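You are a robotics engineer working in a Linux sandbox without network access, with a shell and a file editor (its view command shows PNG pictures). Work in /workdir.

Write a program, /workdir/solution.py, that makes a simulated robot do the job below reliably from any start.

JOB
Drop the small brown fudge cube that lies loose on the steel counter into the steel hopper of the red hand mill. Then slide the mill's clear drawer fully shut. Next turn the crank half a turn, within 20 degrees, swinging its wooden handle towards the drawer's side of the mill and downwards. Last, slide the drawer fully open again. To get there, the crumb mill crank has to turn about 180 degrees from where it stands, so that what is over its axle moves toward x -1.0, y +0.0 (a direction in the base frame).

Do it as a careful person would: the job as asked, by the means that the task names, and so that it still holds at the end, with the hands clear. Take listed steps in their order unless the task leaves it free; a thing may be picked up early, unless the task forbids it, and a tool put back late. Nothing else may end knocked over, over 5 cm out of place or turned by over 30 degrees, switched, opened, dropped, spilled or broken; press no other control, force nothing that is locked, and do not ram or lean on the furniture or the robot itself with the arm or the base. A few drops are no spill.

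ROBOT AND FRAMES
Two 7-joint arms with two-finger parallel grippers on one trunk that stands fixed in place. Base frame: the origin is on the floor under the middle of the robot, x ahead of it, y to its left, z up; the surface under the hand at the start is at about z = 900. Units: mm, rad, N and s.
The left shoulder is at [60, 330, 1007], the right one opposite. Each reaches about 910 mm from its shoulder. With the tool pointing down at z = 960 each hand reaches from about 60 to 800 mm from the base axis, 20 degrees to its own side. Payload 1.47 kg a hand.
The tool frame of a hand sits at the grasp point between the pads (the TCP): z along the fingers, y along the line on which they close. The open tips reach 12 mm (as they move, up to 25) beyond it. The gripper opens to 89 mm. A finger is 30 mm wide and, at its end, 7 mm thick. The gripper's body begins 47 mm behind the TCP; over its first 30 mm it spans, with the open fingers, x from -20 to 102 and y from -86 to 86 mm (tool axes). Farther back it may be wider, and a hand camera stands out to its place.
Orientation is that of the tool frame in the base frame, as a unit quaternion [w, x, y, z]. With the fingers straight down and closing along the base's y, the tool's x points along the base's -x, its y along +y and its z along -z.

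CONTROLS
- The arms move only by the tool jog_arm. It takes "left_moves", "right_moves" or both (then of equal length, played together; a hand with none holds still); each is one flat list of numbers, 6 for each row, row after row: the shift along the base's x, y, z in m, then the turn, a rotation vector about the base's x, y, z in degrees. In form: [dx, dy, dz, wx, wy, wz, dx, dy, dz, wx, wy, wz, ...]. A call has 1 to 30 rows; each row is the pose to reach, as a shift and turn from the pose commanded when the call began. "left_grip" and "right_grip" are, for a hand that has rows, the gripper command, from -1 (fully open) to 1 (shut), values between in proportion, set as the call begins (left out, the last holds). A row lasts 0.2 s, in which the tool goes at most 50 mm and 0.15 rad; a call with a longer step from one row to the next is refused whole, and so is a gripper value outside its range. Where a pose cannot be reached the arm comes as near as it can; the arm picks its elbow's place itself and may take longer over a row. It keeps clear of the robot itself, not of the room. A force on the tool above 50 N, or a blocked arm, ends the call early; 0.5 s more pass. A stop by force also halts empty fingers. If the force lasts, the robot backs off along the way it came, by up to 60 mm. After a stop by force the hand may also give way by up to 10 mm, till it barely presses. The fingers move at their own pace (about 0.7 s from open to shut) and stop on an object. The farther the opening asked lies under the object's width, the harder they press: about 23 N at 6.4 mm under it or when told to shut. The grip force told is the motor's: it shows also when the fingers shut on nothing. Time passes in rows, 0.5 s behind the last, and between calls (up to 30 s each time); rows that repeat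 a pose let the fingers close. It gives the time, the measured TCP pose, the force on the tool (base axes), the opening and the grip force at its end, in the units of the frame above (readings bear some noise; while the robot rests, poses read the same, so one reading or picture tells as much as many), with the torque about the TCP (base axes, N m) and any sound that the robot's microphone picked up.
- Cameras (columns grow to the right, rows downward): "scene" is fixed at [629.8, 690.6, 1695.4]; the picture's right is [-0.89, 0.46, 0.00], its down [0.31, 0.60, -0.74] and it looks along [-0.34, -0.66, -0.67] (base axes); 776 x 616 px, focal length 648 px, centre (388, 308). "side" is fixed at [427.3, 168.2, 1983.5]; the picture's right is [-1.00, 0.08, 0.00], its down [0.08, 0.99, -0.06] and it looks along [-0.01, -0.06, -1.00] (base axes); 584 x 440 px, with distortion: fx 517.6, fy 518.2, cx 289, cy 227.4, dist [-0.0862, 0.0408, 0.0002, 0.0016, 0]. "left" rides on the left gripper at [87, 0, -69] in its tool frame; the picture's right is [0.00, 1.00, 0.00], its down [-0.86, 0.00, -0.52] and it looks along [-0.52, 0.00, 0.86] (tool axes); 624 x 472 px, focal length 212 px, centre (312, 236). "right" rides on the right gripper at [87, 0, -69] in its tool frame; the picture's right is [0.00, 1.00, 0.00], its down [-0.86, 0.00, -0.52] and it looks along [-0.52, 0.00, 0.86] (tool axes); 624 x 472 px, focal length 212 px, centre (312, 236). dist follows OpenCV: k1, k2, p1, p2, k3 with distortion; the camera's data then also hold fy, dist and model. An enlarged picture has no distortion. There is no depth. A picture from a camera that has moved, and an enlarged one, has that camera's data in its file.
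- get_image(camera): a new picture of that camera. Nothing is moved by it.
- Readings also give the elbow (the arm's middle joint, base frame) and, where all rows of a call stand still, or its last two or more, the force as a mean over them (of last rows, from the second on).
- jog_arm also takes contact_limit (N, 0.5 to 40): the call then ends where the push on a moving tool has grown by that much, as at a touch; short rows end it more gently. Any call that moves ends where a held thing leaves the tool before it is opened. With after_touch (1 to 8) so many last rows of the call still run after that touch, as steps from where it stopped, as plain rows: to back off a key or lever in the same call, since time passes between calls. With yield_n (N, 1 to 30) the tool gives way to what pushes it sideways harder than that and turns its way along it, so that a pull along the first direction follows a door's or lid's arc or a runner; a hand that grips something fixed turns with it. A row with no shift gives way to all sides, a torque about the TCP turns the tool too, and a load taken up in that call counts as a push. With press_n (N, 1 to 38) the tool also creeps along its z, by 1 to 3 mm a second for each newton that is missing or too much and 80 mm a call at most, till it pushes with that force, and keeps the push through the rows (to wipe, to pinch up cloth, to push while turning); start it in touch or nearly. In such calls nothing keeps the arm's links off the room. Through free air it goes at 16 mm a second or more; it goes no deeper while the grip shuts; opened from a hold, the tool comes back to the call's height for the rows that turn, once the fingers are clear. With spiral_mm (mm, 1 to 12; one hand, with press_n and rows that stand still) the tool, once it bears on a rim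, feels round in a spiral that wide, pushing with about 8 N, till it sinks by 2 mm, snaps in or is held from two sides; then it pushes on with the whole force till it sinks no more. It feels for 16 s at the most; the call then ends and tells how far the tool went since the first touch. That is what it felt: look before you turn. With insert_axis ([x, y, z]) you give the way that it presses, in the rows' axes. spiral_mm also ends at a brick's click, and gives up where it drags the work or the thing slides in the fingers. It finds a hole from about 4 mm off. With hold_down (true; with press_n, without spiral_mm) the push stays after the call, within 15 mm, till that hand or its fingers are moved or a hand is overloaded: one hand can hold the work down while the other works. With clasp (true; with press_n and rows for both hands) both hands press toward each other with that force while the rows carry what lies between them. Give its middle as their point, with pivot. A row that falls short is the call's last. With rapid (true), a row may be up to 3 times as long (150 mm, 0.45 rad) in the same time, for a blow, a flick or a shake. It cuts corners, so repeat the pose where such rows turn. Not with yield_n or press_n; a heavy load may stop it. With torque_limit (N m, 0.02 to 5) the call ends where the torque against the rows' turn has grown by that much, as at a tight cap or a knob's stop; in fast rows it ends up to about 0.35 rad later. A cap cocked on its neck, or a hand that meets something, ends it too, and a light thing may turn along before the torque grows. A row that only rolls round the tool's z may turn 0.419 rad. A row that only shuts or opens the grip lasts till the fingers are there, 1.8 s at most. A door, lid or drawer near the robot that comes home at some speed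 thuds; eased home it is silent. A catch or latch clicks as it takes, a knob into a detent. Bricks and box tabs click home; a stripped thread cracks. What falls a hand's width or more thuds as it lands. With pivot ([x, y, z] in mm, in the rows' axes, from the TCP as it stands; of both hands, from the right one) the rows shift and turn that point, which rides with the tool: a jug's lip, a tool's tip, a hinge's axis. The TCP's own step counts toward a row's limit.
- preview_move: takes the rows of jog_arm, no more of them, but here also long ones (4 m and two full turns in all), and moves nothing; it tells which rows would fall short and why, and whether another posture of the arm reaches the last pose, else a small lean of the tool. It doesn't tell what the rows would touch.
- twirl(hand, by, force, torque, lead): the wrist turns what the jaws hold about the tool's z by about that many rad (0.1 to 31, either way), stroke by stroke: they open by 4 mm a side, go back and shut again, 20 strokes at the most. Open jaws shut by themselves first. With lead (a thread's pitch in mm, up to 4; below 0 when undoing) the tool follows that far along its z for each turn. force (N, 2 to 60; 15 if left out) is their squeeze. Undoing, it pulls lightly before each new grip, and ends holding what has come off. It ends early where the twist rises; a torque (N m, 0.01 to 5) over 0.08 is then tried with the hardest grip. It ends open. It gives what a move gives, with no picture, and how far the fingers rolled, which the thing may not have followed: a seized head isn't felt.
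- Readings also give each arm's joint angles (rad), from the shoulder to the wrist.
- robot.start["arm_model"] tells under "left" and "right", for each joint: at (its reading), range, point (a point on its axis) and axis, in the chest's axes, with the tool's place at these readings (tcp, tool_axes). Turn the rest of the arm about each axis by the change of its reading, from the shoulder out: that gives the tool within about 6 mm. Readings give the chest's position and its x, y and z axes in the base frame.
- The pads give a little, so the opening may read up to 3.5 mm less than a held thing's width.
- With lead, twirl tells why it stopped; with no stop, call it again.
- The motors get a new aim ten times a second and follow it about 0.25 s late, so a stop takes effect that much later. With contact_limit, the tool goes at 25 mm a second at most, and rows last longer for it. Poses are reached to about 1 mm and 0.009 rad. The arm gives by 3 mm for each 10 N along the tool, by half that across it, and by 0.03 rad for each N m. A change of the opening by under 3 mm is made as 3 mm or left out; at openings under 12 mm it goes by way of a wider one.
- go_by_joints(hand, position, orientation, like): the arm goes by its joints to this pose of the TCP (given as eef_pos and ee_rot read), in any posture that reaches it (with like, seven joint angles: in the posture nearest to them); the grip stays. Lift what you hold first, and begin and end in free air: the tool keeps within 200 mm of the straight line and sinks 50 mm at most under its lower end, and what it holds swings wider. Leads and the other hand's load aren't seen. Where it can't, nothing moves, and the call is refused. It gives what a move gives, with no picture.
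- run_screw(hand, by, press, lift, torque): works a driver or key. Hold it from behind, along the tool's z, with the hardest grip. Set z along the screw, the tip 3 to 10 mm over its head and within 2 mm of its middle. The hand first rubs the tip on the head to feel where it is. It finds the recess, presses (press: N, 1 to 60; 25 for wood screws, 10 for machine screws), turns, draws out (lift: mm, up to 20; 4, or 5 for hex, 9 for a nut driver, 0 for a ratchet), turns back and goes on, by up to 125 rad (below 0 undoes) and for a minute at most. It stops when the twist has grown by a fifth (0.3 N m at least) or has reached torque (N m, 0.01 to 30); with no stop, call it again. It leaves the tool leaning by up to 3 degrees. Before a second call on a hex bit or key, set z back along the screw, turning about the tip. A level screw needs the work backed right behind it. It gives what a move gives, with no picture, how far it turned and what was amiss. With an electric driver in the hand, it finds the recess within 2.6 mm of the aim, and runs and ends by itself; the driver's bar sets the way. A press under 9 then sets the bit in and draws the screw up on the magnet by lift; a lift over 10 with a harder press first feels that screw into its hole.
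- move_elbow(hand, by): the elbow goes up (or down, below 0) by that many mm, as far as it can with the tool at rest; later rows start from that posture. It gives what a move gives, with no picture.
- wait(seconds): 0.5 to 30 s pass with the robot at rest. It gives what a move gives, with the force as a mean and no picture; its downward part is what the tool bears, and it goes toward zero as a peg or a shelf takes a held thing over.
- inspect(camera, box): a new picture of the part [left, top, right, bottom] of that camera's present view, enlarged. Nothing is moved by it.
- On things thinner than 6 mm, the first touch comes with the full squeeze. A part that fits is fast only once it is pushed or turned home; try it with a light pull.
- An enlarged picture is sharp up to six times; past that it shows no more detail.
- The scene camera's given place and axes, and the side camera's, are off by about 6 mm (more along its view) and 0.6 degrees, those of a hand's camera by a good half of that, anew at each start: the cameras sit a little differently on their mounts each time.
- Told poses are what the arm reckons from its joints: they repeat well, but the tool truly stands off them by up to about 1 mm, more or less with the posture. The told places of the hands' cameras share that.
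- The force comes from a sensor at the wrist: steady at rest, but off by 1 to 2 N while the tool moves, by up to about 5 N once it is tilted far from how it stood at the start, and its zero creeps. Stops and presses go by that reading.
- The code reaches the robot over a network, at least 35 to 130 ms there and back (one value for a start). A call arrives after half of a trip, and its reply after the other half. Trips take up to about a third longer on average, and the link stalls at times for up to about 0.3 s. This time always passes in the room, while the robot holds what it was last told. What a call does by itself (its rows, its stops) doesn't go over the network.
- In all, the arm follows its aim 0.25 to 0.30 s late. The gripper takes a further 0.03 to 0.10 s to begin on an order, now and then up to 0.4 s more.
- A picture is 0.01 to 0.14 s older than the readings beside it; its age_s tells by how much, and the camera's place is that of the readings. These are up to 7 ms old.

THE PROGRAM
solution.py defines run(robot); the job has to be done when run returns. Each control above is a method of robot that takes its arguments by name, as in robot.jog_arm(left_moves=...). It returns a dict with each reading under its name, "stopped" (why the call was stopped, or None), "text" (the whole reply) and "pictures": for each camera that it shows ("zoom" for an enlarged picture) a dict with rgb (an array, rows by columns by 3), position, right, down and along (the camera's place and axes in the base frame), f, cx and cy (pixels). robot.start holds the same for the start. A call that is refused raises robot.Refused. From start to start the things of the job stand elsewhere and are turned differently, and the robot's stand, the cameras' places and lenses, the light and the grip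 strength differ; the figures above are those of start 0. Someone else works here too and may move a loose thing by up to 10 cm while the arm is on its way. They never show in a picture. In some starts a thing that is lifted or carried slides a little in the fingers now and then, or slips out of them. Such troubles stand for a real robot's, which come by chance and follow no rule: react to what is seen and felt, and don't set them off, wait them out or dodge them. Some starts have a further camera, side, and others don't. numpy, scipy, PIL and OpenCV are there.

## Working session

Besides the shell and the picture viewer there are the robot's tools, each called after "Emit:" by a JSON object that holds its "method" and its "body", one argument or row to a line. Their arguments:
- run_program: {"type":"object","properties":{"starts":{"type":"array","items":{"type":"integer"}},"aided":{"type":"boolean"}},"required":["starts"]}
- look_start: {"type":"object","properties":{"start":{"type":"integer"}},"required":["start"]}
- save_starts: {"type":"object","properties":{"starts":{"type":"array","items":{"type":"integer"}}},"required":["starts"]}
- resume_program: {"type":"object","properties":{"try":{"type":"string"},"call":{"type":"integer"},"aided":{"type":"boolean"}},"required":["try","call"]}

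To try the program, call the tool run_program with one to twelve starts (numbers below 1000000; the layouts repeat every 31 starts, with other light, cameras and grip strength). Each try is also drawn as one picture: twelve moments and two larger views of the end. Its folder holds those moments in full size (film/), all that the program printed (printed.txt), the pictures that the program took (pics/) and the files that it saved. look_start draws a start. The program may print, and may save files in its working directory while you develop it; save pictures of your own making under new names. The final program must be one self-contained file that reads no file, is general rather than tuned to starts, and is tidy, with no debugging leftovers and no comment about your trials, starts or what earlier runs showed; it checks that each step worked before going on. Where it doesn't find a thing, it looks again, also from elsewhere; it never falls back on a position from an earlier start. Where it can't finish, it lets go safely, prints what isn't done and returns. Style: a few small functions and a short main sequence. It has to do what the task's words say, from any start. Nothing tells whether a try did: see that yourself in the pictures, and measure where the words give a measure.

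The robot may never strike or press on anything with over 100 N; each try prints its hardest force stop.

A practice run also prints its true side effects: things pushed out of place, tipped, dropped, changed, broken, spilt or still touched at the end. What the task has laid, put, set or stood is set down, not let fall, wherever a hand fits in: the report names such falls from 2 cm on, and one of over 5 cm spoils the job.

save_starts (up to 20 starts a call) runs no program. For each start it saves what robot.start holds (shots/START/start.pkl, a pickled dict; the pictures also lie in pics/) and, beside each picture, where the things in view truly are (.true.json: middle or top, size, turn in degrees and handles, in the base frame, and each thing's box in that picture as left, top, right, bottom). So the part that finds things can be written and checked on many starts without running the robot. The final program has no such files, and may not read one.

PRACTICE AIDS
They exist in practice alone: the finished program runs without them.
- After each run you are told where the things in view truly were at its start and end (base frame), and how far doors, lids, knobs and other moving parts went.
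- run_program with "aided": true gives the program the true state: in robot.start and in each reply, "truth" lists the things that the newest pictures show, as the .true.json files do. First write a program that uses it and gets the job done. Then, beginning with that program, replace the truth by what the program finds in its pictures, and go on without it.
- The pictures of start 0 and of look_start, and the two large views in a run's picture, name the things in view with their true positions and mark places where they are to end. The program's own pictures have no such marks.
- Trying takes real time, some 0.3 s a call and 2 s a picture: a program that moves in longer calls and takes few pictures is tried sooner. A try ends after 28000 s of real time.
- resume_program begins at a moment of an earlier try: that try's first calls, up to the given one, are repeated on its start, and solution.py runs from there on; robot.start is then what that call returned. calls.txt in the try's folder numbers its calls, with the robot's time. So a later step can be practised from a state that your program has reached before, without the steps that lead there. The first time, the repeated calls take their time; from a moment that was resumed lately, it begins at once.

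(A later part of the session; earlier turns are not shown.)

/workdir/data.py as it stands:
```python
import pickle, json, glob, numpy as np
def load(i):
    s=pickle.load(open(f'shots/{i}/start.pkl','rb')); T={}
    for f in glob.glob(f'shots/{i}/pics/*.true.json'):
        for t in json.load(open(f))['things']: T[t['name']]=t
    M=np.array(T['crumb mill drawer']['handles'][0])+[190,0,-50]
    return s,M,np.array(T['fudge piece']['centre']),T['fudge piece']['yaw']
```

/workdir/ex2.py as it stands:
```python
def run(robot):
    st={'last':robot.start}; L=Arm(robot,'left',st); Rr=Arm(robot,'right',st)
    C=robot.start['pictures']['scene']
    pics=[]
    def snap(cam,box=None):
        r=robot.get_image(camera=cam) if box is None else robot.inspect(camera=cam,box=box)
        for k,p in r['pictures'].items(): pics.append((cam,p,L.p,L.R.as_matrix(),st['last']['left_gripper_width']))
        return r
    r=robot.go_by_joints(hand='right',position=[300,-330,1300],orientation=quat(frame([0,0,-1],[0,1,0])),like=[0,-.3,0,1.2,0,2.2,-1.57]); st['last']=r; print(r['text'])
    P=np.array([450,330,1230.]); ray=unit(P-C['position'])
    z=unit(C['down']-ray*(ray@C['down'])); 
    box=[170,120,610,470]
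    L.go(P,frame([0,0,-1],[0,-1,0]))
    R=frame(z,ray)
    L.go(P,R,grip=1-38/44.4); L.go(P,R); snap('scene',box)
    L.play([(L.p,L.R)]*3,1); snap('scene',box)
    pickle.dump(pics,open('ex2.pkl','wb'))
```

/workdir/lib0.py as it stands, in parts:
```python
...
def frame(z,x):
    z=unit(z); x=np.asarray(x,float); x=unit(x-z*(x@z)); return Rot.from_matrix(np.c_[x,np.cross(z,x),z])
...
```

View /workdir/v/a.png

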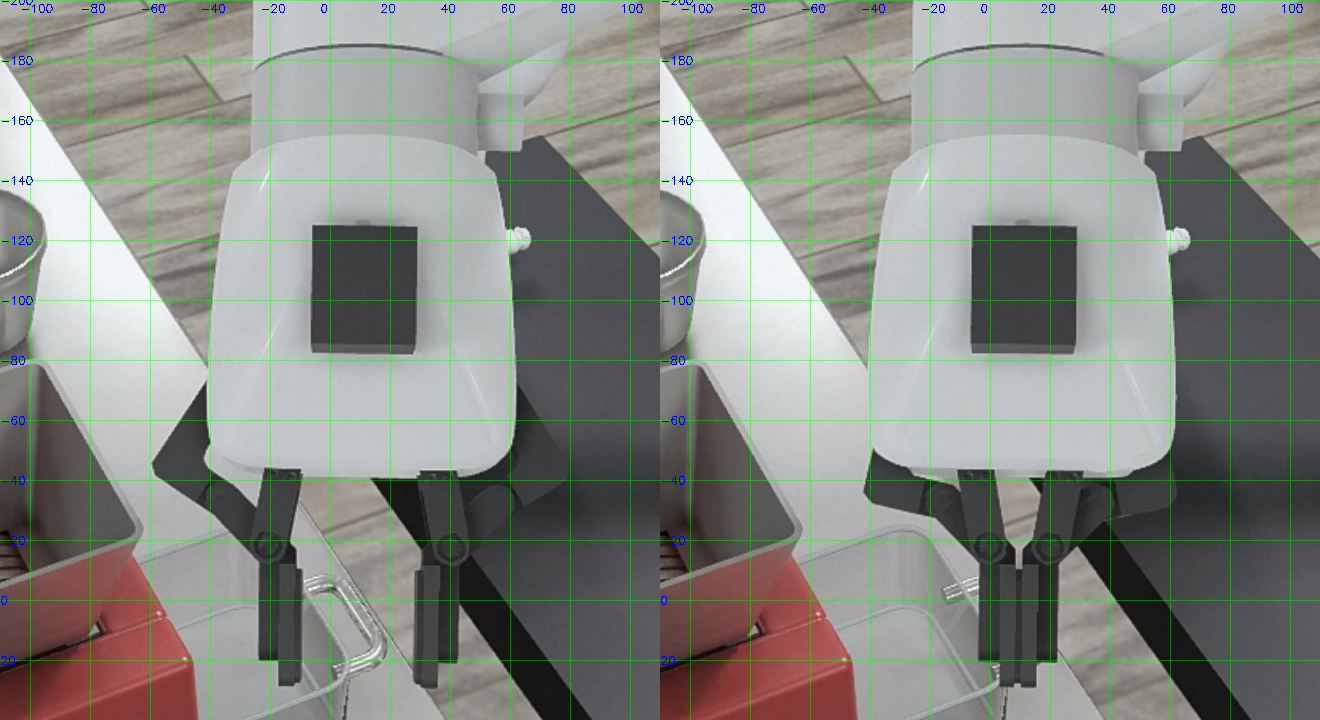

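```bash
cd /workdir; cat > main.py <<'E'
"""Drop the fudge cube into the hand mill, shut the drawer, crank half a turn, open the drawer.

Lengths are in mm and angles in degrees, but for joint angles (rad). The mill's frame stands on
the counter under the hopper, with the drawer on its -x side and the crank on its -y side.
"""
from collections import namedtuple
from itertools import product

import cv2
import numpy as np
from scipy.ndimage import map_coordinates
from scipy.optimize import minimize
from scipy.spatial.transform import Rotation

X, Y, Z = np.eye(3)
COUNTER = 900.0
TRAVEL_HEIGHT = COUNTER + 290
TRIES = 5

# The mill, in its own frame. Boxes are (lowest corner, highest corner).
BODY = [((-80, -80, 0), (80, 80, 10)), ((-70, -73, 0), (70, 73, 162)),
        ((-55, -60, 160), (-48, 60, 235)), ((48, -60, 160), (55, 60, 235)),
        ((-55, -60, 160), (55, -53, 235)), ((-55, 53, 160), (55, 60, 235))]
DRAWER = [((-197, -60, 0), (-70, 60, 78))]
CRANK = [((-12, -170, 115), (12, -73, 212))]
SCREWS = np.array([(-71, y, z) for y in (-61, 61) for z in (93, 138)], float)
RED_POINTS = np.array(list(product((-55, 0, 55), (-58, 0, 58), (20, 60, 100, 140))), float)
HOPPER_FLOOR = 165
BAR_SHUT, BAR_OPEN, BAR_HEIGHT = -100, -190, 50
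AXLE_HEIGHT, CRANK_RADIUS, HANDLE_RADIUS, HANDLE_SPAN = 130, 70, 11, (-167, -103)
CUBE_SIZES = ((22, 22, 16), (22, 16, 22))

# The hand, in the tool frame. Balls are (x, y, z, radius), with the fingers PICK_OPENING apart.
PICK_OPENING, HOOK_OPENING, FINGER_REACH = 38, 25, 24
CAMERA_PLACE = np.array([87, 0, -69])
VIEW_AHEAD = [132, 0, 492, 272]
FINGERS = np.array([(x, s * y, z, r) for s in (-1, 1) for x, y, z, r in (
    (-12, 23, 20, 4), (12, 23, 20, 4), (0, 26, 9, 9), (-7, 29, -18, 10), (7, 29, -18, 10))], float)
HAND = np.array([(x, s * y, z, r) for s in (-1, 1) for x, y, z, r in (
    (0, 45, -35, 9), (0, 60, -47, 9), (-12, 40, -56, 11), (12, 40, -56, 11), (0, 26, -74, 27),
    (0, 19, -108, 34), (0, 5, -150, 44), (0, 0, -195, 45), (0, 0, -250, 50),
    (-45, 7, -90, 16), (-45, 7, -110, 16), (60, 0, -103, 12), (94, 0, -78, 24))], float)

Cube = namedtuple("Cube", "match place yaw size")


class Setback(Exception):
    """A step did not go as it should; it may be tried again."""


# ---------------------------------------------------------------- geometry

def turn(axis, degrees):
    return Rotation.from_rotvec(np.radians(degrees) * np.asarray(axis, float))


def fingers_down(yaw):
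    """The tool pointing down; at yaw 0 its camera is on the -x side, at -90 on the +y side."""
    return turn(Z, yaw) * turn(Y, 180)


class Pose(namedtuple("Pose", "p r")):
    """A place and an orientation, in the base frame unless it is put into another with *."""

    def at(self, points):
        return self.p + np.asarray(points, float) @ self.r.as_matrix().T

    def local(self, points):
        return (points - self.p) @ self.r.as_matrix()

    def back(self, distance):
        return Pose(self.at([0, 0, -distance]), self.r)

    def raised(self):
        return Pose(np.r_[self.p[:2], max(self.p[2], TRAVEL_HEIGHT)], self.r)

    def __mul__(self, other):
        return Pose(self.at(other.p), self.r * other.r)


def holding(point, place, r):
    """The tool pose of orientation r that has this point of the tool frame at that place."""
    return Pose(np.asarray(place, float) - r.apply(point), r)


def steps_along(poses, step):
    """Evenly spaced poses on the straight lines from the first pose through the others."""
    steps = []
    for a, b in zip(poses, poses[1:]):
        shift, twist = b.p - a.p, (b.r * a.r.inv()).as_rotvec()
        count = int(max(np.linalg.norm(shift) / step, np.linalg.norm(twist) / 0.13)) + 1
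        steps += [Pose(a.p + shift * k, Rotation.from_rotvec(twist * k) * a.r)
                  for k in np.arange(1, count + 1) / count]
    return steps


def balls_at(pose, balls):
    return np.c_[pose.at(balls[:, :3]), balls[:, 3]]


def gap_to(mill, boxes, balls):
    """The least distance between these balls and these boxes of the mill."""
    low, high = np.array(boxes, float).transpose(1, 0, 2)
    centres = mill.local(balls[:, :3])[:, None]
    outside = np.linalg.norm(centres - np.clip(centres, low, high), axis=2)
    return (outside - balls[:, 3:]).min()


# ---------------------------------------------------------------- pictures

def project(pic, points):
    """Column and row of points in a picture; far outside it for points behind the camera."""
    rays = points - pic["position"]
    depth = np.maximum(rays @ pic["along"], 1.0)
    return np.stack([pic["cx"] - 0.5 + pic["f"] * (rays @ pic["right"]) / depth,
                     pic["cy"] - 0.5 + pic["f"] * (rays @ pic["down"]) / depth], axis=-1)


def on_level(pic, pixel, height):
    """The point at this height that a pixel shows."""
    ray = (pic["along"] * pic["f"] + pic["right"] * (pixel[0] + 0.5 - pic["cx"])
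           + pic["down"] * (pixel[1] + 0.5 - pic["cy"]))
    return pic["position"] + ray * (height - pic["position"][2]) / min(ray[2], -1e-6)


def sample(pic, image, points):
    return map_coordinates(image, np.moveaxis(project(pic, points)[..., ::-1], -1, 0), order=1)


def hsv(pic):
    """Hue (-180 to 180), saturation and brightness, with the greys' colour cast taken out."""
    rgb = cv2.GaussianBlur(pic["rgb"].astype(np.float32) / 255, (0, 0), 0.7)
    top, bottom = rgb.max(axis=2), rgb.min(axis=2)
    greys = rgb[(top - bottom < 0.2 * top) & (top > 0.3) & (top < 0.9)]
    if len(greys):
        cast = np.median(greys, axis=0)
        rgb *= cast.mean() / cast
    hue, saturation, value = cv2.split(cv2.cvtColor(rgb, cv2.COLOR_RGB2HSV))
    return (hue + 180) % 360 - 180, saturation, value


def redness(pic):
    hue, saturation, value = hsv(pic)
    return saturation * (abs(hue + 2) < 14) * (value > 0.15)


def brown(pic, least_saturation):
    hue, saturation, value = hsv(pic)
    return ((hue > 11) & (hue < 46) & (saturation > least_saturation) & (value > 0.1)).astype("uint8")


def outline_match(pic, mask, corners):
    """The mask's share inside the outline of a convex solid, less its share just outside."""
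    hull = cv2.convexHull(project(pic, corners).astype(np.float32))[:, 0]
    middle = hull.mean(axis=0)
    side = int(min(1.5 * np.ptp(hull, axis=0).max(), 600)) + 3
    patch = cv2.getRectSubPix(mask * 255, (side, side), tuple(middle)) / 255
    inner, outer = (cv2.fillConvexPoly(np.zeros((side, side), "uint8"),
                                       np.int32(16 * ((hull - middle) * k + (side - 1) / 2)), 1, shift=4) > 0
                    for k in (0.95, 1.45))
    ring = outer & ~inner
    return patch[inner].mean() - patch[ring].sum() / max(ring.sum(), 1)


def red_votes(pics, places):
    """For each place, how much of a mill standing there would look red in the pictures."""
    points = places[:, None] + RED_POINTS
    return sum(sample(pic, np.float32(redness(pic) > 0.4), points).mean(axis=1) for pic in pics)


def mill_roughly(pics):
    places = np.array(list(product(range(250, 950, 10), range(-600, 600, 10), [COUNTER])))
    votes = red_votes(pics, places)
    return Pose(places[votes > votes.max() - 0.05].mean(axis=0), turn(Z, 0)) if votes.max() > 0.4 else None


def mill_by_screws(pic, guess):
    """The mill's pose from the four bare screws in its red front, or None."""
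    red = redness(pic)
    per_mm = pic["f"] / np.linalg.norm(guess.at(SCREWS[0]) - pic["position"])
    disc = cv2.getStructuringElement(cv2.MORPH_ELLIPSE, (int(6 * per_mm) * 2 + 1,) * 2)
    spots = cv2.GaussianBlur(cv2.morphologyEx(red, cv2.MORPH_BLACKHAT, disc), (0, 0), 2.2 * per_mm)
    shifts = np.array(list(product(range(-110, 111, 2), range(-110, 111, 2), [0])))
    best = (0, None)
    for yaw in range(-30, 31, 2):
        scores = sample(pic, spots, guess.p + shifts[:, None] + turn(Z, yaw).apply(SCREWS)).min(axis=1)
        if scores.max() > best[0]:
            best = (scores.max(), np.r_[guess.p + shifts[scores.argmax()], yaw])
    print("screws", best)  # DEV
    if best[0] < 0.12:
        return None
    fit = minimize(lambda v: -sample(pic, spots, v[:3] + turn(Z, v[3]).apply(SCREWS)).sum(), best[1],
                   method="Nelder-Mead", options={"initial_simplex": best[1] + np.eye(5, 4)}).x
    print("mill", fit.round(1))  # DEV
    return Pose(np.r_[fit[:2], COUNTER], turn(Z, fit[3]))


def cube_corners(place, yaw, size):
    return place + turn(Z, yaw).apply(np.array(list(product((-0.5, 0.5), repeat=3))) * size)


def brown_blobs(pic, height):
    """The brown mask, and where its blobs of about the cube's area would lie at this height."""
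    mask = cv2.morphologyEx(brown(pic, 0.36), cv2.MORPH_CLOSE, np.ones((3, 3), "uint8"))
    _, _, stats, centres = cv2.connectedComponentsWithStats(mask)
    blobs = []
    for area, centre in zip(stats[1:, cv2.CC_STAT_AREA], centres[1:]):
        place = on_level(pic, centre, height)
        outline = cv2.convexHull(project(pic, cube_corners(place, 20, CUBE_SIZES[0])).astype(np.float32))
        if area > 15 and 0.3 < area / (cv2.contourArea(outline) + 1) < 1.8:
            blobs.append(centre)
    return mask, blobs


def cubes_in(pic, mill):
    """What could be the cube on the counter in this picture, the best match first."""
    mask, blobs = brown_blobs(pic, COUNTER + 8)
    cubes = []
    for centre in blobs:
        fits = []
        for size in CUBE_SIZES:
            place = on_level(pic, centre, COUNTER + size[2] / 2)
            if np.linalg.norm(place - mill.p) < 700 and abs(mill.local(place)[:2]).max() > 80:
                fits += [Cube(outline_match(pic, mask, cube_corners(place, yaw, size)), place, yaw, size)
                         for yaw in range(0, 90 if size[0] == size[1] else 180, 4)]
        cubes += sorted(fits, key=lambda cube: -cube.match)[:1]
    print("cubes", [(round(c.match, 2), c.place.round(1).tolist(), c.yaw, c.size[1]) for c in cubes if c.match > .4])  # DEV
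    return sorted((cube for cube in cubes if cube.match > 0.5), key=lambda cube: -cube.match)


def cube_in_hopper(pic, mill):
    _, blobs = brown_blobs(pic, COUNTER + HOPPER_FLOOR + 8)
    places = [mill.local(on_level(pic, centre, COUNTER + HOPPER_FLOOR + 8)) for centre in blobs]
    return any(abs(place[:2]).max() < 42 for place in places)


def on_crank_circle(angle, y):
    return AXLE_HEIGHT * Z + y * Y + turn(-Y, angle).apply(CRANK_RADIUS * Z)


def crank_angle(pic, mill):
    """How far the wooden handle stands from the top, towards the drawer's side, or None."""
    mask = brown(pic, 0.2)
    rim = np.array([turn(Y, a).apply(HANDLE_RADIUS * Z) for a in range(0, 360, 30)])
    match, angle = max((outline_match(pic, mask, mill.at(np.vstack(
        [on_crank_circle(angle, y) + rim for y in HANDLE_SPAN]))), angle) for angle in range(-90, 270, 2))
    print("crank", round(match, 2), angle)  # DEV
    return angle if match > 0.35 else None


def room_around(pic, cube):
    """A function that tells how far points are, seen from above, from anything but bare counter."""
    half = 160
    grid = np.stack(np.meshgrid(*[np.arange(-half, half + 1.0)] * 2, [-cube.size[2] / 2], indexing="ij"), -1)
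    value = cv2.GaussianBlur(sample(pic, hsv(pic)[2], cube.place + grid[:, :, 0]), (0, 0), 1.5)
    away = np.linalg.norm(grid[:, :, 0, :2], axis=2)
    bare = np.median(value[(away > 24) & (away < 45)])
    taken = ((value < 0.5 * bare) | (np.hypot(*np.gradient(value)) > 0.035 * bare)) & (away > 24)
    room = cv2.distanceTransform(np.uint8(~taken), cv2.DIST_L2, 5)
    return lambda points: map_coordinates(room, (points - cube.place)[:, :2].T + half, order=1)


# ---------------------------------------------------------------- one arm

class Arm:
    """One arm: its readings, its moves, and a model of its joints to check routes beforehand."""

    def __init__(self, robot, name):
        self.robot, self.name = robot, name
        self.side = 1 if name == "left" else -1
        model, chest = robot.start["arm_model"][name], np.array(robot.start["chest position"])
        self.model_angles, self.ranges = np.array(model["at"]), np.array(model["range"])
        self.points, self.axes = model["point"] + chest, np.array(model["axis"])
        self.model_tool = Pose(model["tcp"] + chest, Rotation.from_matrix(np.transpose(model["tool_axes"])))
        self.home = Pose(np.array([300, 330 * self.side, 1300.0]), fingers_down(90 * self.side))
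        self.read(robot.start)

    def read(self, reply):
        self.joints = np.array(reply[f"{self.name}_joint angles"])
        self.width, self.squeeze = reply[f"{self.name}_gripper_width"], reply[f"{self.name}_gripper_force"]
        self.pose = self.aim = Pose(np.array(reply[f"{self.name}_eef_pos"]),
                                    Rotation.from_quat(np.roll(reply[f"{self.name}_ee_rot"], -1)))
        print("  ", self.name[0], reply["t"], self.pose.p, "F", reply[f"{self.name}_ft_force"], "w", self.width, self.squeeze, "q", self.joints.round(2), (reply["stopped"] or "")[:90])  # DEV

    def look(self):
        return self.robot.inspect(camera=self.name, box=VIEW_AHEAD)["pictures"]["zoom"]

    def move(self, route, step=40, opening=None, touch=None):
        """Follow the route; with touch (N), only until so much push is felt. True if it got there."""
        options = {} if touch is None else {"contact_limit": touch}
        if opening is not None:
            options[f"{self.name}_grip"] = float(np.clip(1 - opening / 44.5, -1, 1))
        steps = steps_along([self.aim, *route], step)
        for first in range(0, len(steps), 30):
            rows = steps[first:first + 30]
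            options[f"{self.name}_moves"] = [float(v) for row in rows for v in np.r_[
                (row.p - self.aim.p) / 1000, (row.r * self.aim.r.inv()).as_rotvec(degrees=True)]]
            reply = self.robot.jog_arm(**options)
            self.read(reply)
            if reply["stopped"] or np.linalg.norm(self.pose.p - rows[-1].p) > 5:
                return False
            self.aim = rows[-1]
        return True

    def go(self, route, **options):
        if not self.move(route, **options):
            raise Setback(f"the {self.name} arm was stopped on its way")

    def grip(self, opening):
        self.move([self.aim] * 3, opening=opening)

    def park(self):
        """Rise over everything and go home, elbow up and with room for the wrist to turn."""
        if self.pose.p[2] < TRAVEL_HEIGHT - 10:
            upright = -self.pose.r.apply(Z)[2]
            self.move([self.aim.back((TRAVEL_HEIGHT - self.pose.p[2]) / max(upright, 0.5))])
        if np.linalg.norm(self.pose.p - self.home.p) > 10 or abs(self.joints[6] + 1.57) > 0.5:
            self.read(self.robot.go_by_joints(
                hand=self.name, position=self.home.p.tolist(),
                orientation=np.roll(self.home.r.as_quat(), 1).tolist(), like=[0, -0.4, 0, 1.4, 0, 2.2, -1.57]))

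    def linkage(self, joints):
        """The tool's pose, and a point on each joint's axis with its direction."""
        turns = Rotation.from_rotvec(self.axes * (joints - self.model_angles)[:, None]).as_matrix()
        r, shift, points, axes = np.eye(3), np.zeros(3), [], []
        for joint_turn, point, axis in zip(turns, self.points, self.axes):
            points.append(r @ point + shift)
            axes.append(r @ axis)
            r, shift = r @ joint_turn, shift + r @ (point - joint_turn @ point)
        return Pose(shift, Rotation.from_matrix(r)) * self.model_tool, np.array(points), np.array(axes)

    def solve(self, pose, joints):
        """Joint angles near the given ones that reach the pose with some to spare, or None."""
        for _ in range(12):
            tool, points, axes = self.linkage(joints)
            error = np.r_[(pose.p - tool.p) / 300, (pose.r * tool.r.inv()).as_rotvec()]
            if np.linalg.norm(error) < 0.003:
                spare = min((joints - self.ranges[:, 0]).min(), (self.ranges[:, 1] - joints).min())
                straight = joints[3] < 0.6 or joints[5] < 0.25
                return joints if spare > 0.15 and not straight else None
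            jacobian = np.c_[np.cross(axes, tool.p - points) / 300, axes].T
            joints = joints + jacobian.T @ np.linalg.solve(jacobian @ jacobian.T + 1e-3 * np.eye(6), error)
        return None

    def can_follow(self, route, mill, boxes):
        joints = self.joints
        for pose in steps_along([self.pose, *route], 30):
            joints = self.solve(pose, joints)
            if joints is None:
                return False
            points = self.linkage(joints)[1]
            forearm = np.c_[np.linspace(points[3], points[5], 6), np.full(6, 55)]
            if gap_to(mill, boxes, np.vstack([balls_at(pose, HAND), forearm])) < 4:
                return False
        return True

    def choose(self, routes, mill, boxes=BODY + DRAWER + CRANK):
        """The first of the routes that is within reach and keeps the arm clear of the mill, or None."""
        return next((route for route in routes if self.can_follow(route, mill, boxes)), None)

    def leaning(self, place, lean, yaw):
        """Fingers down, leant towards the shoulder; yaw turns the camera from there inwards."""
        away = place - self.points[0]
        bearing = np.degrees(np.arctan2(away[1], away[0]))
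        return turn(Z, bearing) * turn(-Y, lean) * fingers_down(yaw * self.side)


# ---------------------------------------------------------------- routes

def need(thing, lack):
    if thing is None:
        raise Setback(lack)
    return thing


def top_views(arm, place, distance):
    """Routes to poses from which the hand's camera looks down on a place."""
    for lean, yaw in product((0, 15, 30, 45), (90, 50, 130)):
        eye = place - distance * arm.leaning(place, lean / 3, yaw).apply(Z)
        r = arm.leaning(place, lean, yaw)
        yield [arm.pose.raised(), holding(CAMERA_PLACE - 25 * X, eye, r).raised()]


def front_views(arm, mill, eye):
    """Routes to poses with the hand's camera at this place of the mill's frame, looking ahead."""
    for lean in (30, 40, 20):
        yield [arm.pose.raised(), mill * holding(CAMERA_PLACE, eye, turn(-Y, lean) * fingers_down(-90))]


def grasp_pose(cube, yaw, tilt, roll):
    """Fingers astride the cube, their lowest corner just over the counter."""
    r = fingers_down(yaw) * turn(X, roll) * turn(Y, tilt)
    tips = r.apply([(x, y, FINGER_REACH) for x in (-15, 15) for y in (-26, 26)])
    pose = holding([-tilt / 4, 0, 17], cube.place, r)
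    return Pose(np.r_[pose.p[:2], COUNTER + 3 - tips[:, 2].min()], r)


def pick_routes(arm, mill, cube, room):
    """Routes down to the cube, the most upright and roomy first."""
    rated = []
    for quarter, tilt, roll in product(range(4), range(-40, 41, 10), (0, -10, 10)):
        grasp = grasp_pose(cube, cube.yaw + 90 * quarter, tilt, roll)
        high = grasp.back((TRAVEL_HEIGHT - grasp.p[2]) / -grasp.r.apply(Z)[2])
        balls = balls_at(grasp, np.vstack([FINGERS, HAND]))
        swept = np.vstack([balls + np.r_[(high.p - grasp.p) * k, 0] for k in np.linspace(0, 1, 15)])
        gap = gap_to(mill, BODY + DRAWER + CRANK, swept)
        low = balls[balls[:, 2] - balls[:, 3] < COUNTER + 70]
        crowding = np.clip(10 + low[:, 3] - room(low[:, :3]), 0, 25).sum()
        twist = (grasp.r * arm.home.r.inv()).magnitude()
        if gap > 4:
            cost = 0.15 * crowding - min(gap, 20) + 0.15 * abs(tilt) + 0.5 * abs(roll) + 0.5 * twist
            rated.append((cost, [arm.pose.raised(), high, grasp]))
    return [route for _, route in sorted(rated, key=lambda pair: pair[0])]


def carry_routes(arm, mill, side):
    """Routes up beside the mill, away from the open drawer, and down into the hopper's mouth."""
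    yaws = sorted(range(0, 271, 30),
                  key=lambda yaw: (arm.leaning(mill.p, 0, yaw) * arm.pose.r.inv()).magnitude())
    for lean, drop, out in product((0, 15, 30, 40), (18, 28), (160, 210)):
        for yaw in yaws:
            r = arm.leaning(mill.p, lean, yaw)
            inside = holding([0, 0, 19], mill.at([0, 0, HOPPER_FLOOR + 8 + drop]), r)
            above = Pose(inside.p + 45 * Z, r).back(40)
            yield [Pose(above.p + mill.r.apply(side * out * Y), r), above, inside]


def drawer_routes(mill, entry, end, height):
    """Routes that set one fingertip down at entry and slide it along the runner to end."""
    for lean in (40, 45, 35, 50):
        r = turn(-Y, lean) * fingers_down(-90)
        start, stop = (mill * holding([0, HOOK_OPENING / 2, FINGER_REACH], [x, 0, height], r)
                       for x in (entry, end))
        yield [start.back(45), start, stop, stop.back(70)]


def crank_routes(mill, start, end):
    """Routes on which the shut fingertips follow the handle round its circle, pushing it."""
    lag = 15 * np.sign(end - start)
    angles = [*np.linspace(start - 2 * lag, end - lag, int(abs(end - start) / 6) + 4), end - 1.7 * lag]
    for lean, slant in ((10, 40), (20, 35), (30, 30), (35, 25)):
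        r = turn(-Y, lean) * turn(X, slant) * fingers_down(-90)
        arc = [mill * holding([-10.5, 0, 19.6], on_crank_circle(angle, -140), r) for angle in angles]
        yield [arc[0].back(80), *arc, arc[-1].back(110)]


# ---------------------------------------------------------------- the job

class Job:
    def __init__(self, robot):
        self.robot = robot
        self.left, self.right = Arm(robot, "left"), Arm(robot, "right")
        self.overview = [pic for pic in robot.start["pictures"].values() if "dist" not in pic]
        self.mill = mill_roughly(self.overview)
        self.crank_goal = None

    def use(self, arm):
        (self.right if arm is self.left else self.left).park()
        return arm

    def park(self):
        self.left.park()
        self.right.park()

    def look_round(self, *cameras):
        return [self.robot.get_image(camera=name)["pictures"][name] for name in cameras]

    def locate_mill(self):
        """Find the mill afresh by its screws, from a second and third place if need be."""
        arm = self.use(self.right)
        for eye in ((-250, 40, 340), (-290, 0, 370), (-230, 90, 360)):
            route = self.mill and arm.choose(front_views(arm, self.mill, eye), self.mill)
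            if route:
                arm.go(route)
                found = mill_by_screws(arm.look(), self.mill)
                if found:
                    moved = np.linalg.norm(found.p - self.mill.p) > 40
                    self.mill = found
                    if not moved:
                        return found
                    continue
            self.mill = mill_roughly(self.look_round("scene", "left", "right")) or self.mill
        raise Setback("the mill was not found")

    def view_from_above(self, place, distance):
        for arm in sorted((self.left, self.right), key=lambda arm: np.linalg.norm(place - arm.points[0])):
            route = arm.choose(top_views(arm, place, distance), self.mill)
            if route:
                self.use(arm).go(route)
                return arm
        return None

    def hopper_is_fed(self):
        arm = self.view_from_above(self.mill.at([0, 0, HOPPER_FLOOR]), 195)
        return cube_in_hopper(need(arm, "the hopper is out of reach").look(), self.mill)

    def find_cube(self):
        """The cube as seen from above, with that picture: at the likely places first, then all round."""
        pics, self.overview = self.overview or self.look_round("scene", "left", "right"), None
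        likely = sorted((cube for pic in pics for cube in cubes_in(pic, self.mill)), key=lambda c: -c.match)
        places = [cube.place for cube in likely[:3]] + [self.mill.at([x, y, 8]) for x, y in (
            (-60, 190), (120, 170), (-100, 420), (-150, -170), (100, -170))]
        for _ in range(10):
            if not places:
                break
            place = places.pop(0)
            arm = self.view_from_above(place, 350)
            if arm:
                pic = arm.look()
                for cube in cubes_in(pic, self.mill)[:1] or cubes_in(*self.look_round(arm.name), self.mill)[:1]:
                    if np.linalg.norm(cube.place - place) > 45:
                        places.insert(0, cube.place)
                    elif cube.match > 0.65:
                        return cube, pic
        raise Setback("the cube was not found")

    def pick_cube(self):
        """Take the cube gently with an arm that also reaches the hopper; give the arm and the grasp."""
        cube, pic = self.find_cube()
        room = room_around(pic, cube)
        for arm in sorted((self.left, self.right), key=lambda arm: np.linalg.norm(cube.place - arm.points[0])):
            if arm.choose(([arm.pose.raised(), *route[1:]] for route in carry_routes(arm, self.mill, 1)), self.mill):
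                route = arm.choose(pick_routes(arm, self.mill, cube, room), self.mill)
                if route:
                    break
        else:
            raise Setback("no arm reaches both the cube and the hopper")
        grasp = route[-1]
        print("grasp", arm.name, grasp.p.round(1), grasp.r.apply(Z).round(2), grasp.r.apply(X).round(2))  # DEV
        self.use(arm).go([*route[:-1], grasp.back(85)], opening=PICK_OPENING)
        for seen in cubes_in(arm.look(), self.mill)[:1]:
            shift = (seen.place - cube.place) * [1, 1, 0]
            if np.linalg.norm(shift) < 12 and abs((seen.yaw - cube.yaw + 45) % 90 - 45) < 17:
                break
        else:
            raise Setback("the cube is no longer where it was")
        grasp = Pose(grasp.p + shift, grasp.r)
        arm.go([grasp.back(50)])
        arm.go([grasp], step=5, touch=5)
        for opening in (19.5, 13.5):
            arm.grip(opening)
            if arm.squeeze > 1.2:
                return arm, grasp
        arm.grip(PICK_OPENING)
        raise Setback("the fingers missed the cube")

    def feed_hopper(self):
        mill = self.locate_mill()
        if self.overview is None and self.hopper_is_fed():
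            return
        arm, grasp = self.pick_cube()
        arm.go([grasp.back(80)], step=20)
        route = arm.choose(carry_routes(arm, mill, np.sign(mill.local(grasp.p)[1])), mill)
        print("carry", route[-1].p.round(1), route[-1].r.apply(Z).round(2), route[-1].r.apply(X).round(2))  # DEV
        arm.go(route[:2], step=25)
        arm.go(route[2:], step=5, touch=6)
        arm.grip(34)
        arm.go([route[1]])
        if not self.hopper_is_fed():
            raise Setback("the cube is not in the hopper")

    def slide_drawer(self, entry, end, height):
        """Slide the drawer with one fingertip, and feel that it meets its stop where it should."""
        mill, arm = self.locate_mill(), self.right
        above, start, stop, away = need(arm.choose(drawer_routes(mill, entry, end, height), mill, BODY),
                                        "the drawer is out of reach")
        way = mill.r.apply(X) * np.sign(end - entry)
        arm.go([above], opening=HOOK_OPENING)
        arm.go([start], step=5, touch=5)
        arm.move([Pose(stop.p - 9 * way, stop.r)], step=5, touch=6)
        stopped = not arm.move([Pose(stop.p + 12 * way, stop.r)], step=0.8, touch=4)
        miss = (arm.pose.p - stop.p) @ way
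        print("drawer miss", round(miss, 1), stopped)  # DEV
        slack = Pose(stop.p + (miss - 5) * way, stop.r)
        arm.go([slack], step=2.5)
        arm.go([slack.back(70)], step=15)
        if not stopped or abs(miss) > 8:
            raise Setback("the drawer did not meet its stop")

    def shut_drawer(self):
        self.slide_drawer(BAR_OPEN - 24, BAR_SHUT - 8, BAR_HEIGHT - 12)

    def open_drawer(self):
        self.slide_drawer(BAR_SHUT + 18, BAR_OPEN + 11.5, BAR_HEIGHT - 6)

    def read_crank(self):
        for eye in ((-130, -120, 370), (-190, -130, 350)):
            route = self.right.choose(front_views(self.right, self.mill, eye), self.mill)
            if route:
                self.right.go(route)
                angle = crank_angle(self.right.look(), self.mill)
                if angle is not None:
                    return angle
        raise Setback("the crank's handle was not found")

    def turn_crank(self):
        mill, arm = self.locate_mill(), self.right
        angle = self.read_crank()
        if self.crank_goal is None:
            self.crank_goal = angle + 180
        if abs(angle - self.crank_goal) > 10:
            route = need(arm.choose(crank_routes(mill, angle, self.crank_goal), mill, BODY),
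                         "the crank is out of reach")
            arm.go(route[:1], opening=0)
            arm.go(route[1:2], step=5, touch=5)
            arm.go(route[2:-1], step=5, touch=12)
            arm.go(route[-1:])
            if abs(self.read_crank() - self.crank_goal) > 10:
                raise Setback("the crank is not at half a turn")


def succeeds(job, step):
    for _ in range(TRIES):
        try:
            step()
            return True
        except (Setback, job.robot.Refused) as trouble:
            print(f"{step.__name__}: {trouble}")
            job.park()
    return False


def run(robot):
    job = Job(robot)
    job.park()
    steps = [job.feed_hopper, job.shut_drawer, job.turn_crank, job.open_drawer]
    while steps and succeeds(job, steps[0]):
        steps.pop(0)
    job.park()
    print("Not done: " + ", ".join(step.__name__ for step in steps) if steps else "Done.")
E
cat > t3.py <<'E'
from data import *; import main as m, time, builtins
np.set_printoptions(precision=1,suppress=True)
m.print=lambda *a,**k:None
for i in range(21):
    s,M,F,y=load(i); t=time.time()
    pics=[p for p in s['pictures'].values() if 'dist' not in p]
    mill=m.mill_roughly(pics); t1=time.time()-t
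    out=[]
    for p in pics:
        out.append([(round(c.match,2),int(np.linalg.norm(c.place-F))) for c in m.cubes_in(p,mill)])
    print(i,mill.p-M,m.mill_roughly(pics[:1]).p-M,str(out).replace('np.float64',''),round(t1,2),round(time.time()-t,2))
E
python3 t3.py
```

```text
0 [-10.  -5.   0.] [-6.7 36.7  0. ] [[((0.78), 11), ((0.67), 627)], [((0.65), 2)], [((0.72), 5), ((0.64), 609), ((0.53), 548)]] 0.28 0.7
1 [ 0. 10.  0.] [10.  46.7  0. ] [[((0.88), 5), ((0.64), 564)], [((0.76), 6), ((0.55), 666)], [((0.71), 4), ((0.51), 630)]] 0.22 0.61
2 [0. 5. 0.] [-5. 40.  0.] [[((0.91), 5), ((0.6), 323), ((0.6), 284), ((0.57), 255)], [((0.66), 402), ((0.66), 419), ((0.58), 448)], [((0.78), 399), ((0.73), 417), ((0.72), 335), ((0.71), 444), ((0.66), 354), ((0.66), 227), ((0.65), 6), ((0.52), 201)]] 0.23 0.69
3 [0. 5. 0.] [-7.1 31.4  0. ] [[((0.91), 13)], [((0.78), 6), ((0.72), 573), ((0.66), 579), ((0.65), 594)], [((0.84), 518), ((0.83), 608), ((0.82), 446), ((0.82), 7), ((0.8), 593), ((0.75), 585), ((0.63), 495)]] 0.23 0.62
4 [0.  6.7 0. ] [-15.  30.   0.] [[((0.89), 11)], [], [((0.79), 463), ((0.74), 523), ((0.72), 7), ((0.7), 405), ((0.69), 580)]] 0.23 0.6
5 [6.7 3.3 0. ] [ 6. 42.  0.] [[((0.79), 7)], [], [((0.51), 377)]] 0.22 0.54
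6 [15.  0.  0.] [ 2. 44.  0.] [[((0.85), 1)], [], [((0.75), 3), ((0.7), 575), ((0.64), 638), ((0.59), 698), ((0.5), 523)]] 0.23 0.6
7 [ 0. 10.  0.] [ 3.3 35.6  0. ] [[((0.92), 7)], [], [((0.61), 7), ((0.59), 374), ((0.57), 444), ((0.54), 458), ((0.53), 301), ((0.53), 484)]] 0.22 0.59
8 [0. 0. 0.] [10. 51.  0.] [[((0.84), 12)], [((0.69), 7)], [((0.72), 445), ((0.66), 7), ((0.6), 579), ((0.59), 513), ((0.52), 537)]] 0.23 0.6
9 [-3.3 20.   0. ] [ 0. 40.  0.] [[((0.87), 7), ((0.72), 445)], [((0.53), 554), ((0.53), 572), ((0.5), 560)], [((0.85), 3), ((0.7), 545), ((0.66), 480), ((0.64), 545), ((0.51), 557)]] 0.21 0.59
10 [-10. -10.   0.] [-10. -26.   0.] [[((0.75), 5)], [((0.71), 4), ((0.64), 678), ((0.58), 638)], [((0.76), 8), ((0.54), 695)]] 0.22 0.55
11 [-20.   0.   0.] [-16.7  43.3   0. ] [[((0.86), 19), ((0.55), 323), ((0.52), 283)], [((0.55), 306), ((0.54), 274), ((0.53), 347)], [((0.74), 216), ((0.74), 308), ((0.69), 348), ((0.68), 275), ((0.66), 563)]] 0.23 0.64
12 [-10.  -5.   0.] [ 1.7 31.7  0. ] [[((0.91), 5), ((0.64), 355), ((0.61), 465), ((0.59), 417), ((0.59), 287), ((0.57), 438), ((0.53), 221)], [((0.61), 466), ((0.61), 442), ((0.6), 6)], [((0.77), 353), ((0.69), 417), ((0.66), 8), ((0.58), 289), ((0.55), 224)]] 0.23 0.62
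13 [10. -5.  0.] [ 0.  13.3  0. ] [[((0.84), 6)], [((0.77), 4), ((0.71), 605), ((0.65), 624), ((0.62), 611)], [((0.86), 3), ((0.78), 536), ((0.78), 622), ((0.78), 602), ((0.77), 609), ((0.75), 466), ((0.52), 542)]] 0.22 0.57
14 [-10.   0.   0.] [-3.3 38.3  0. ] [[((0.92), 5), ((0.69), 613)], [((0.79), 4), ((0.75), 494), ((0.73), 524), ((0.73), 471)], [((0.68), 492), ((0.67), 469), ((0.61), 3), ((0.57), 525)]] 0.24 0.65
15 [-10.   5.   0.] [-8.8 40.   0. ] [[((0.9), 11), ((0.76), 474), ((0.52), 419)], [], [((0.78), 395), ((0.74), 10), ((0.74), 326), ((0.66), 462), ((0.6), 527)]] 0.23 0.61
16 [0. 0. 0.] [ 0.  51.3  0. ] [[((0.74), 3)], [], []] 0.22 0.53
17 [10.  0.  0.] [  8.6 -31.4   0. ] [[((0.87), 9)], [((0.63), 343), ((0.54), 365), ((0.53), 397)], [((0.83), 276), ((0.78), 343), ((0.75), 393), ((0.69), 362), ((0.61), 5)]] 0.25 0.63
18 [10.  0.  0.] [17.5 65.   0. ] [[((0.93), 17)], [((0.65), 434), ((0.65), 417), ((0.64), 461), ((0.63), 4)], [((0.8), 442), ((0.8), 357), ((0.74), 469), ((0.72), 421), ((0.67), 5)]] 0.23 0.66
19 [-6.7 13.3  0. ] [ 0.9 35.5  0. ] [[((0.88), 4), ((0.67), 479)], [((0.72), 5), ((0.61), 563), ((0.58), 543)], [((0.66), 4)]] 0.23 0.62
20 [ 0. 10.  0.] [ 2.2 42.2  0. ] [[((0.84), 7)], [((0.5), 558)], [((0.74), 4), ((0.67), 399), ((0.66), 467), ((0.63), 540)]] 0.21 0.6
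```

```bash
cd /workdir; python3 - <<'E'
s=open('main.py').read()
s=s.replace('''        likely = sorted((cube for pic in pics for cube in cubes_in(pic, self.mill)), key=lambda c: -c.match)
''','''        sightings = [cube for pic in pics for cube in cubes_in(pic, self.mill)]
        likely = sorted(sightings, key=lambda cube: -sum(
            other.match ** 4 for other in sightings if np.linalg.norm(other.place - cube.place) < 30))
''')
open('main.py','w').write(s)
E
cp main.py solution.py
```

```text
(no output)
```

Emit:
{"method": "run_program", "body": {
  "starts": [0]
}}

```text
start 0: the program ran to its end; ended at 142 s after 66 calls; force stops 0; side effects: none; picture: runs/010_start0/film.png
truly, at the start (base frame, mm): fudge piece middle [360.0, 363.0, 908.0], turned 171.0 degrees; crumb mill hopper top [530.0, 120.0, 1065.0], turned -90.0 degrees; crumb mill drawer middle [426.0, 120.0, 939.0], slid to 90.0 (shut 0.0, open 90.0); crumb mill crank middle [530.0, 107.0, 1036.0], turned to 0.0 degrees (shut 0.0, open 360.0); crumb mill middle [530.0, 120.0, 1017.0], turned -90.0 degrees
truly, at the end (base frame, mm): fudge piece middle [516.0, 125.0, 1070.0], turned 180.0 degrees; crumb mill hopper top [530.0, 120.0, 1065.0], turned -90.0 degrees; crumb mill drawer middle [426.0, 120.0, 939.0], slid to 90.0 (shut 0.0, open 90.0); crumb mill crank middle [530.0, 107.0, 1024.0], turned to 178.5 degrees (shut 0.0, open 360.0); citrus press lever middle [665.0, -440.0, 1280.0], turned to 80.0 degrees (shut 80.0, open 0.0); juice beaker middle [428.0, -250.0, 937.0], turned -180.0 degrees; induction plate heat dial middle [489.0, 440.0, 937.0], turned to 210.0 degrees (shut 210.0, open 0.0); crumb mill middle [530.0, 120.0, 1017.0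], turned -90.0 degrees
truly, parts that move: crumb mill drawer slides from 0 (shut) to 90 (open) mm: 90 at the start, -0 to 90 on the way, 90 at the end; crumb mill crank turns from 0 (shut) to 360 (open) degrees: 0 at the start, 0 to 178.5 on the way, 178.5 at the end; induction plate heat dial turns from 210 (shut) to 0 (open) degrees: 210 at the start, 210 to 210 on the way, 210 at the end; citrus press lever turns from 80 (shut) to 0 (open) degrees: 80 at the start, 80 to 80 on the way, 80 at the end; sugar cupboard door turns from 0 (shut) to 110 (open) degrees: 0 at the start, 0 to 0 on the way, 0 at the end; whisk drawer slides from 0 (shut) to 595 (open) mm: 0 at the start, 0 to 0 on the way, 0 at the end
 -25.2 993.8] F [-1.5, -0.1, 3.5] w 0.0 19.3 q [ 0.2  -0.08  0.25  2.23  0.94  0.72 -1.82] 
   r 105.2 [498.9 -26.7 987.2] F [-0.2, 0.3, 0.0] w 0.0 18.3 q [ 0.2  -0.04  0.25  2.21  0.93  0.71 -1.83] 
   r 106.4 [ 483.9  -97.2 1069.9] F [0.0, 0.1, -0.2] w 0.0 18.3 q [ 0.11 -0.25  0.13  2.19  0.82  1.   -1.77] 
   r 109.0 [ 437.2  -88.4 1210.4] F [0.0, 0.1, 0.2] w 0.0 18.7 q [-0.08 -0.48  0.58  1.9   0.    1.19 -1.05] 
crank 0.77 178
   r 111.2 [ 318.6   71.9 1180.1] F [0.3, -0.1, 0.6] w 0.0 18.9 q [-0.14 -0.43  1.06  1.74 -0.05  1.3  -0.61] 
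screws (np.float32(0.22729723), array([547.84253901, 102.10224118, 900.        ,  -8.        ]))
mill [556.4  99.  891.3  -9. ]
   r 113.3 [422.4 120.4 988.4] F [-0.7, 0.3, 0.7] w 24.8 0.0 q [-0.91 -0.57  1.81  1.93 -0.12  0.77 -0.32] 
   r 114.5 [424.6 120.5 985.2] F [-0.8, -0.2, 2.1] w 24.8 0.0 q [-0.92 -0.57  1.82  1.93 -0.12  0.75 -0.32] stopped in row 3 (right hand): the force on the tool changed by as much as was asked; the 
open_drawer: the right arm was stopped on its way
   r 116.7 [ 254.7  145.  1189.3] F [-0.4, 0.0, 0.0] w 24.8 0.1 q [-0.48 -0.51  1.55  1.47 -0.15  1.45 -0.3 ] 
   r 119.3 [ 300.3 -329.8 1299.7] F [-0.2, 0.4, 0.1] w 24.8 0.1 q [ 0.02 -0.45 -0.01  1.44  0.    2.15 -1.57] 
   r 122.4 [ 335.7   86.7 1180.6] F [0.0, -0.3, 0.2] w 24.8 0.0 q [-0.39 -0.28  1.38  1.58 -0.21  1.41 -0.38] 
screws (np.float32(0.20464204), array([538.42373361, 117.00740972, 900.        ,   0.        ]))
mill [ 5.326e+02  1.184e+02  9.093e+02 -6.000e-01]
   r 124.6 [396.2 119.9 988.9] F [-0.2, 0.3, 0.3] w 24.8 0.0 q [-0.76 -0.41  1.75  2.05 -0.32  0.69 -0.27] 
   r 127.2 [424.9 119.  955. ] F [-0.3, 0.5, 0.4] w 24.8 0.2 q [-0.96 -0.48  1.88  2.06 -0.26  0.57 -0.31] 
   r 131.4 [337.4 119.6 955.1] F [0.1, 0.0, 0.0] w 24.8 0.0 q [-0.56 -0.45  1.68  2.17 -0.32  0.67 -0.15] 
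   r 135.2 [327.7 119.7 955.4] F [0.1, -0.2, 0.9] w 25.2 0.0 q [-0.52 -0.45  1.66  2.18 -0.32  0.68 -0.13] stopped in row 16 (right hand): the force on the tool changed by as much as was asked; the
drawer miss 1.4 True
   r 136.4 [332.5 120.2 953.2] F [-0.1, 0.1, 0.1] w 24.8 0.0 q [-0.55 -0.45  1.67  2.17 -0.31  0.67 -0.14] 
   r 138.1 [ 287.5  120.4 1006.9] F [0.2, 0.0, 0.5] w 24.8 0.1 q [-0.23 -0.43  1.44  2.13 -0.3   0.86 -0.13] 
   r 139.9 [ 134.6  122.2 1190. ] F [0.3, 0.0, 0.6] w 24.8 0.1 q [ 0.04 -0.51  1.3   1.61 -0.19  1.51 -0.21] 
   r 142.2 [ 300.2 -330.8 1299.7] F [-0.2, 0.4, 0.0] w 24.8 0.1 q [ 0.02 -0.45 -0.01  1.44 -0.01  2.15 -1.56] 
Done.
```

```bash
cd /workdir; cut -c1-150 $(ls -d runs/* | tail -1)/printed.txt | sed 's/np.float64//g' | head -40
```

```text
   l 0.0 [ 239.3  212.9 1330.1] F [0.0, 0.0, 0.0] w 88.8 0.0 q [ 0.93 -0.44 -0.16  1.29 -0.09  2.28 -2.42] 
   r 0.0 [ 315.2  -60.  1329.4] F [0.0, 0.0, 0.0] w 88.8 0.1 q [ 0.8   0.14  0.02  0.7  -0.    2.3  -2.32] 
   l 2.3 [ 300.3  329.9 1299.9] F [-0.1, -0.2, 0.1] w 88.8 0.1 q [ 0.03 -0.45 -0.01  1.44 -0.01  2.15 -1.56] 
   r 4.1 [ 300.  -330.5 1299.4] F [0.3, 0.0, -0.3] w 88.8 0.0 q [ 0.03 -0.45 -0.02  1.44 -0.01  2.15 -1.56] 
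   r 7.1 [ 304.1   68.8 1180.8] F [0.0, -0.4, 0.1] w 88.8 0.0 q [-0.14 -0.51  1.04  1.77  0.03  1.31 -0.67] 
screws (np.float32(0.25320107), array([542., 117., 900.,   0.]))
mill [ 5.342e+02  1.184e+02  9.088e+02 -4.000e-01]
cubes [((0.67), [485.7, -251.7, 908.0], 8, 22), ((0.47), [485.1, -203.4, 908.0], 88, 22), ((0.46), [802.5, 70.4, 908.0],
cubes [((0.65), [362.1, 364.8, 908.0], 72, 22)]
cubes [((0.72), [355.7, 360.2, 911.0], 8, 16), ((0.53), [883.7, 199.8, 908.0], 0, 22), ((0.64), [946.8, 199.8, 908.0], 5
   r 9.7 [ 299.9 -330.4 1299.8] F [0.4, 0.3, -0.2] w 88.8 0.2 q [ 0.02 -0.45 -0.01  1.44 -0.    2.15 -1.56] 
   l 11.4 [ 348.7  435.5 1192.6] F [0.0, -0.3, 0.5] w 88.8 0.0 q [-0.03 -0.49 -0.2   1.83 -0.1   1.79 -1.66] 
cubes [((0.89), [362.3, 363.1, 908.0], 84, 22)]
grasp left [362.3 363.1 927. ] [-0.  0. -1.] [ 0.99 -0.1  -0.  ]
   l 15.7 [ 361.3  363.  1012.5] F [-0.1, -0.1, 0.1] w 37.7 0.0 q [-0.28 -0.61  0.14  2.45  0.08  1.3  -0.3 ] 
cubes [((0.87), [365.3, 364.5, 911.0], 80, 16)]
   l 16.7 [365.  364.2 976.8] F [-0.2, -0.3, -0.2] w 37.7 0.0 q [-0.28 -0.58  0.14  2.53  0.08  1.19 -0.3 ] 
   l 19.5 [365.1 364.8 927.3] F [-0.1, 0.0, 0.2] w 37.7 0.0 q [-0.29 -0.53  0.17  2.64  0.1   1.03 -0.31] 
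   l 21.1 [365.  364.8 927.2] F [-0.1, 0.1, 0.1] w 21.1 5.3 q [-0.29 -0.53  0.17  2.64  0.1   1.03 -0.31] 
   l 22.7 [ 365.1  365.  1007.7] F [-0.2, -0.2, -0.3] w 21.1 5.6 q [-0.29 -0.6   0.14  2.45  0.08  1.28 -0.3 ] 
carry [ 534.2  118.4 1110. ] [-0.  0. -1.] [ 0.91 -0.41 -0.  ]
   l 27.0 [ 533.8  118.9 1195.2] F [0.1, 0.2, 0.0] w 21.1 5.3 q [ 0.13  0.31  0.42  1.   -0.13  1.85  0.07] 
   l 31.2 [ 534.1  118.7 1110. ] F [0.1, 0.0, -0.1] w 21.1 5.3 q [ 0.06  0.17  0.41  1.44 -0.07  1.55  0.04] 
   l 32.6 [ 534.1  118.6 1110.1] F [0.1, 0.1, 0.0] w 34.0 0.0 q [ 0.06  0.17  0.41  1.44 -0.07  1.55  0.04] 
   l 33.8 [ 533.7  118.3 1194.3] F [0.1, -0.1, -0.2] w 34.0 0.0 q [ 0.13  0.31  0.42  1.   -0.13  1.85  0.07] 
   l 37.3 [ 559.3  175.2 1191.2] F [0.5, 0.0, 0.4] w 34.0 0.0 q [-0.12  0.35  0.62  1.   -0.2   1.85 -1.58] 
   l 39.9 [ 301.5  329.6 1299.7] F [0.1, -0.2, 0.1] w 34.0 0.0 q [ 0.02 -0.44 -0.01  1.44 -0.    2.15 -1.56] 
   r 42.9 [ 318.1   73.4 1180. ] F [0.4, -0.3, 0.5] w 88.8 0.0 q [-0.16 -0.44  1.08  1.74 -0.03  1.31 -0.63] 
screws (np.float32(0.23254718), array([548.20246797, 102.41525127, 900.        ,  -8.        ]))
mill [555.5  99.5 892.9  -9. ]
   r 45.1 [291.9 140.9 982.8] F [0.4, -0.6, -0.1] w 24.4 0.0 q [-0.51 -0.67  1.65  1.99 -0.02  0.92 -0.2 ] 
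   r 47.7 [319.8 136.9 948.1] F [0.1, -0.1, 0.4] w 24.4 0.0 q [-0.62 -0.69  1.73  2.04  0.    0.8  -0.21] 
   r 51.9 [396.  125.6 948.9] F [-0.5, -0.1, 0.6] w 24.4 0.1 q [-0.84 -0.68  1.8   2.    0.    0.71 -0.32] stopped in row 18 (right hand): the force o
   r 53.6 [396.4 125.2 949.4] F [0.1, -0.2, 0.1] w 24.4 0.1 q [-0.84 -0.67  1.8   2.    0.    0.71 -0.32] stopped in row 5 (right hand): the force on 
drawer miss -28.1 True
   r 54.9 [391.5 124.9 948. ] F [0.0, -0.6, 0.4] w 24.4 0.0 q [-0.83 -0.67  1.79  2.01  0.    0.71 -0.31] 
   r 56.6 [ 347.2  131.9 1001.8] F [0.1, -0.3, 0.2] w 24.4 0.1 q [-0.63 -0.64  1.65  1.96 -0.04  0.88 -0.28] 
shut_drawer: the drawer did not meet its stop
   r 58.9 [ 190.8  156.  1190.1] F [0.0, -0.1, 0.2] w 24.4 0.0 q [-0.44 -0.53  1.62  1.4  -0.16  1.57 -0.2 ] 
   r 61.5 [ 299.4 -330.4 1299.9] F [0.2, 0.0, 0.1] w 24.4 0.1 q [ 0.02 -0.46 -0.01  1.44 -0.    2.15 -1.56] 
```

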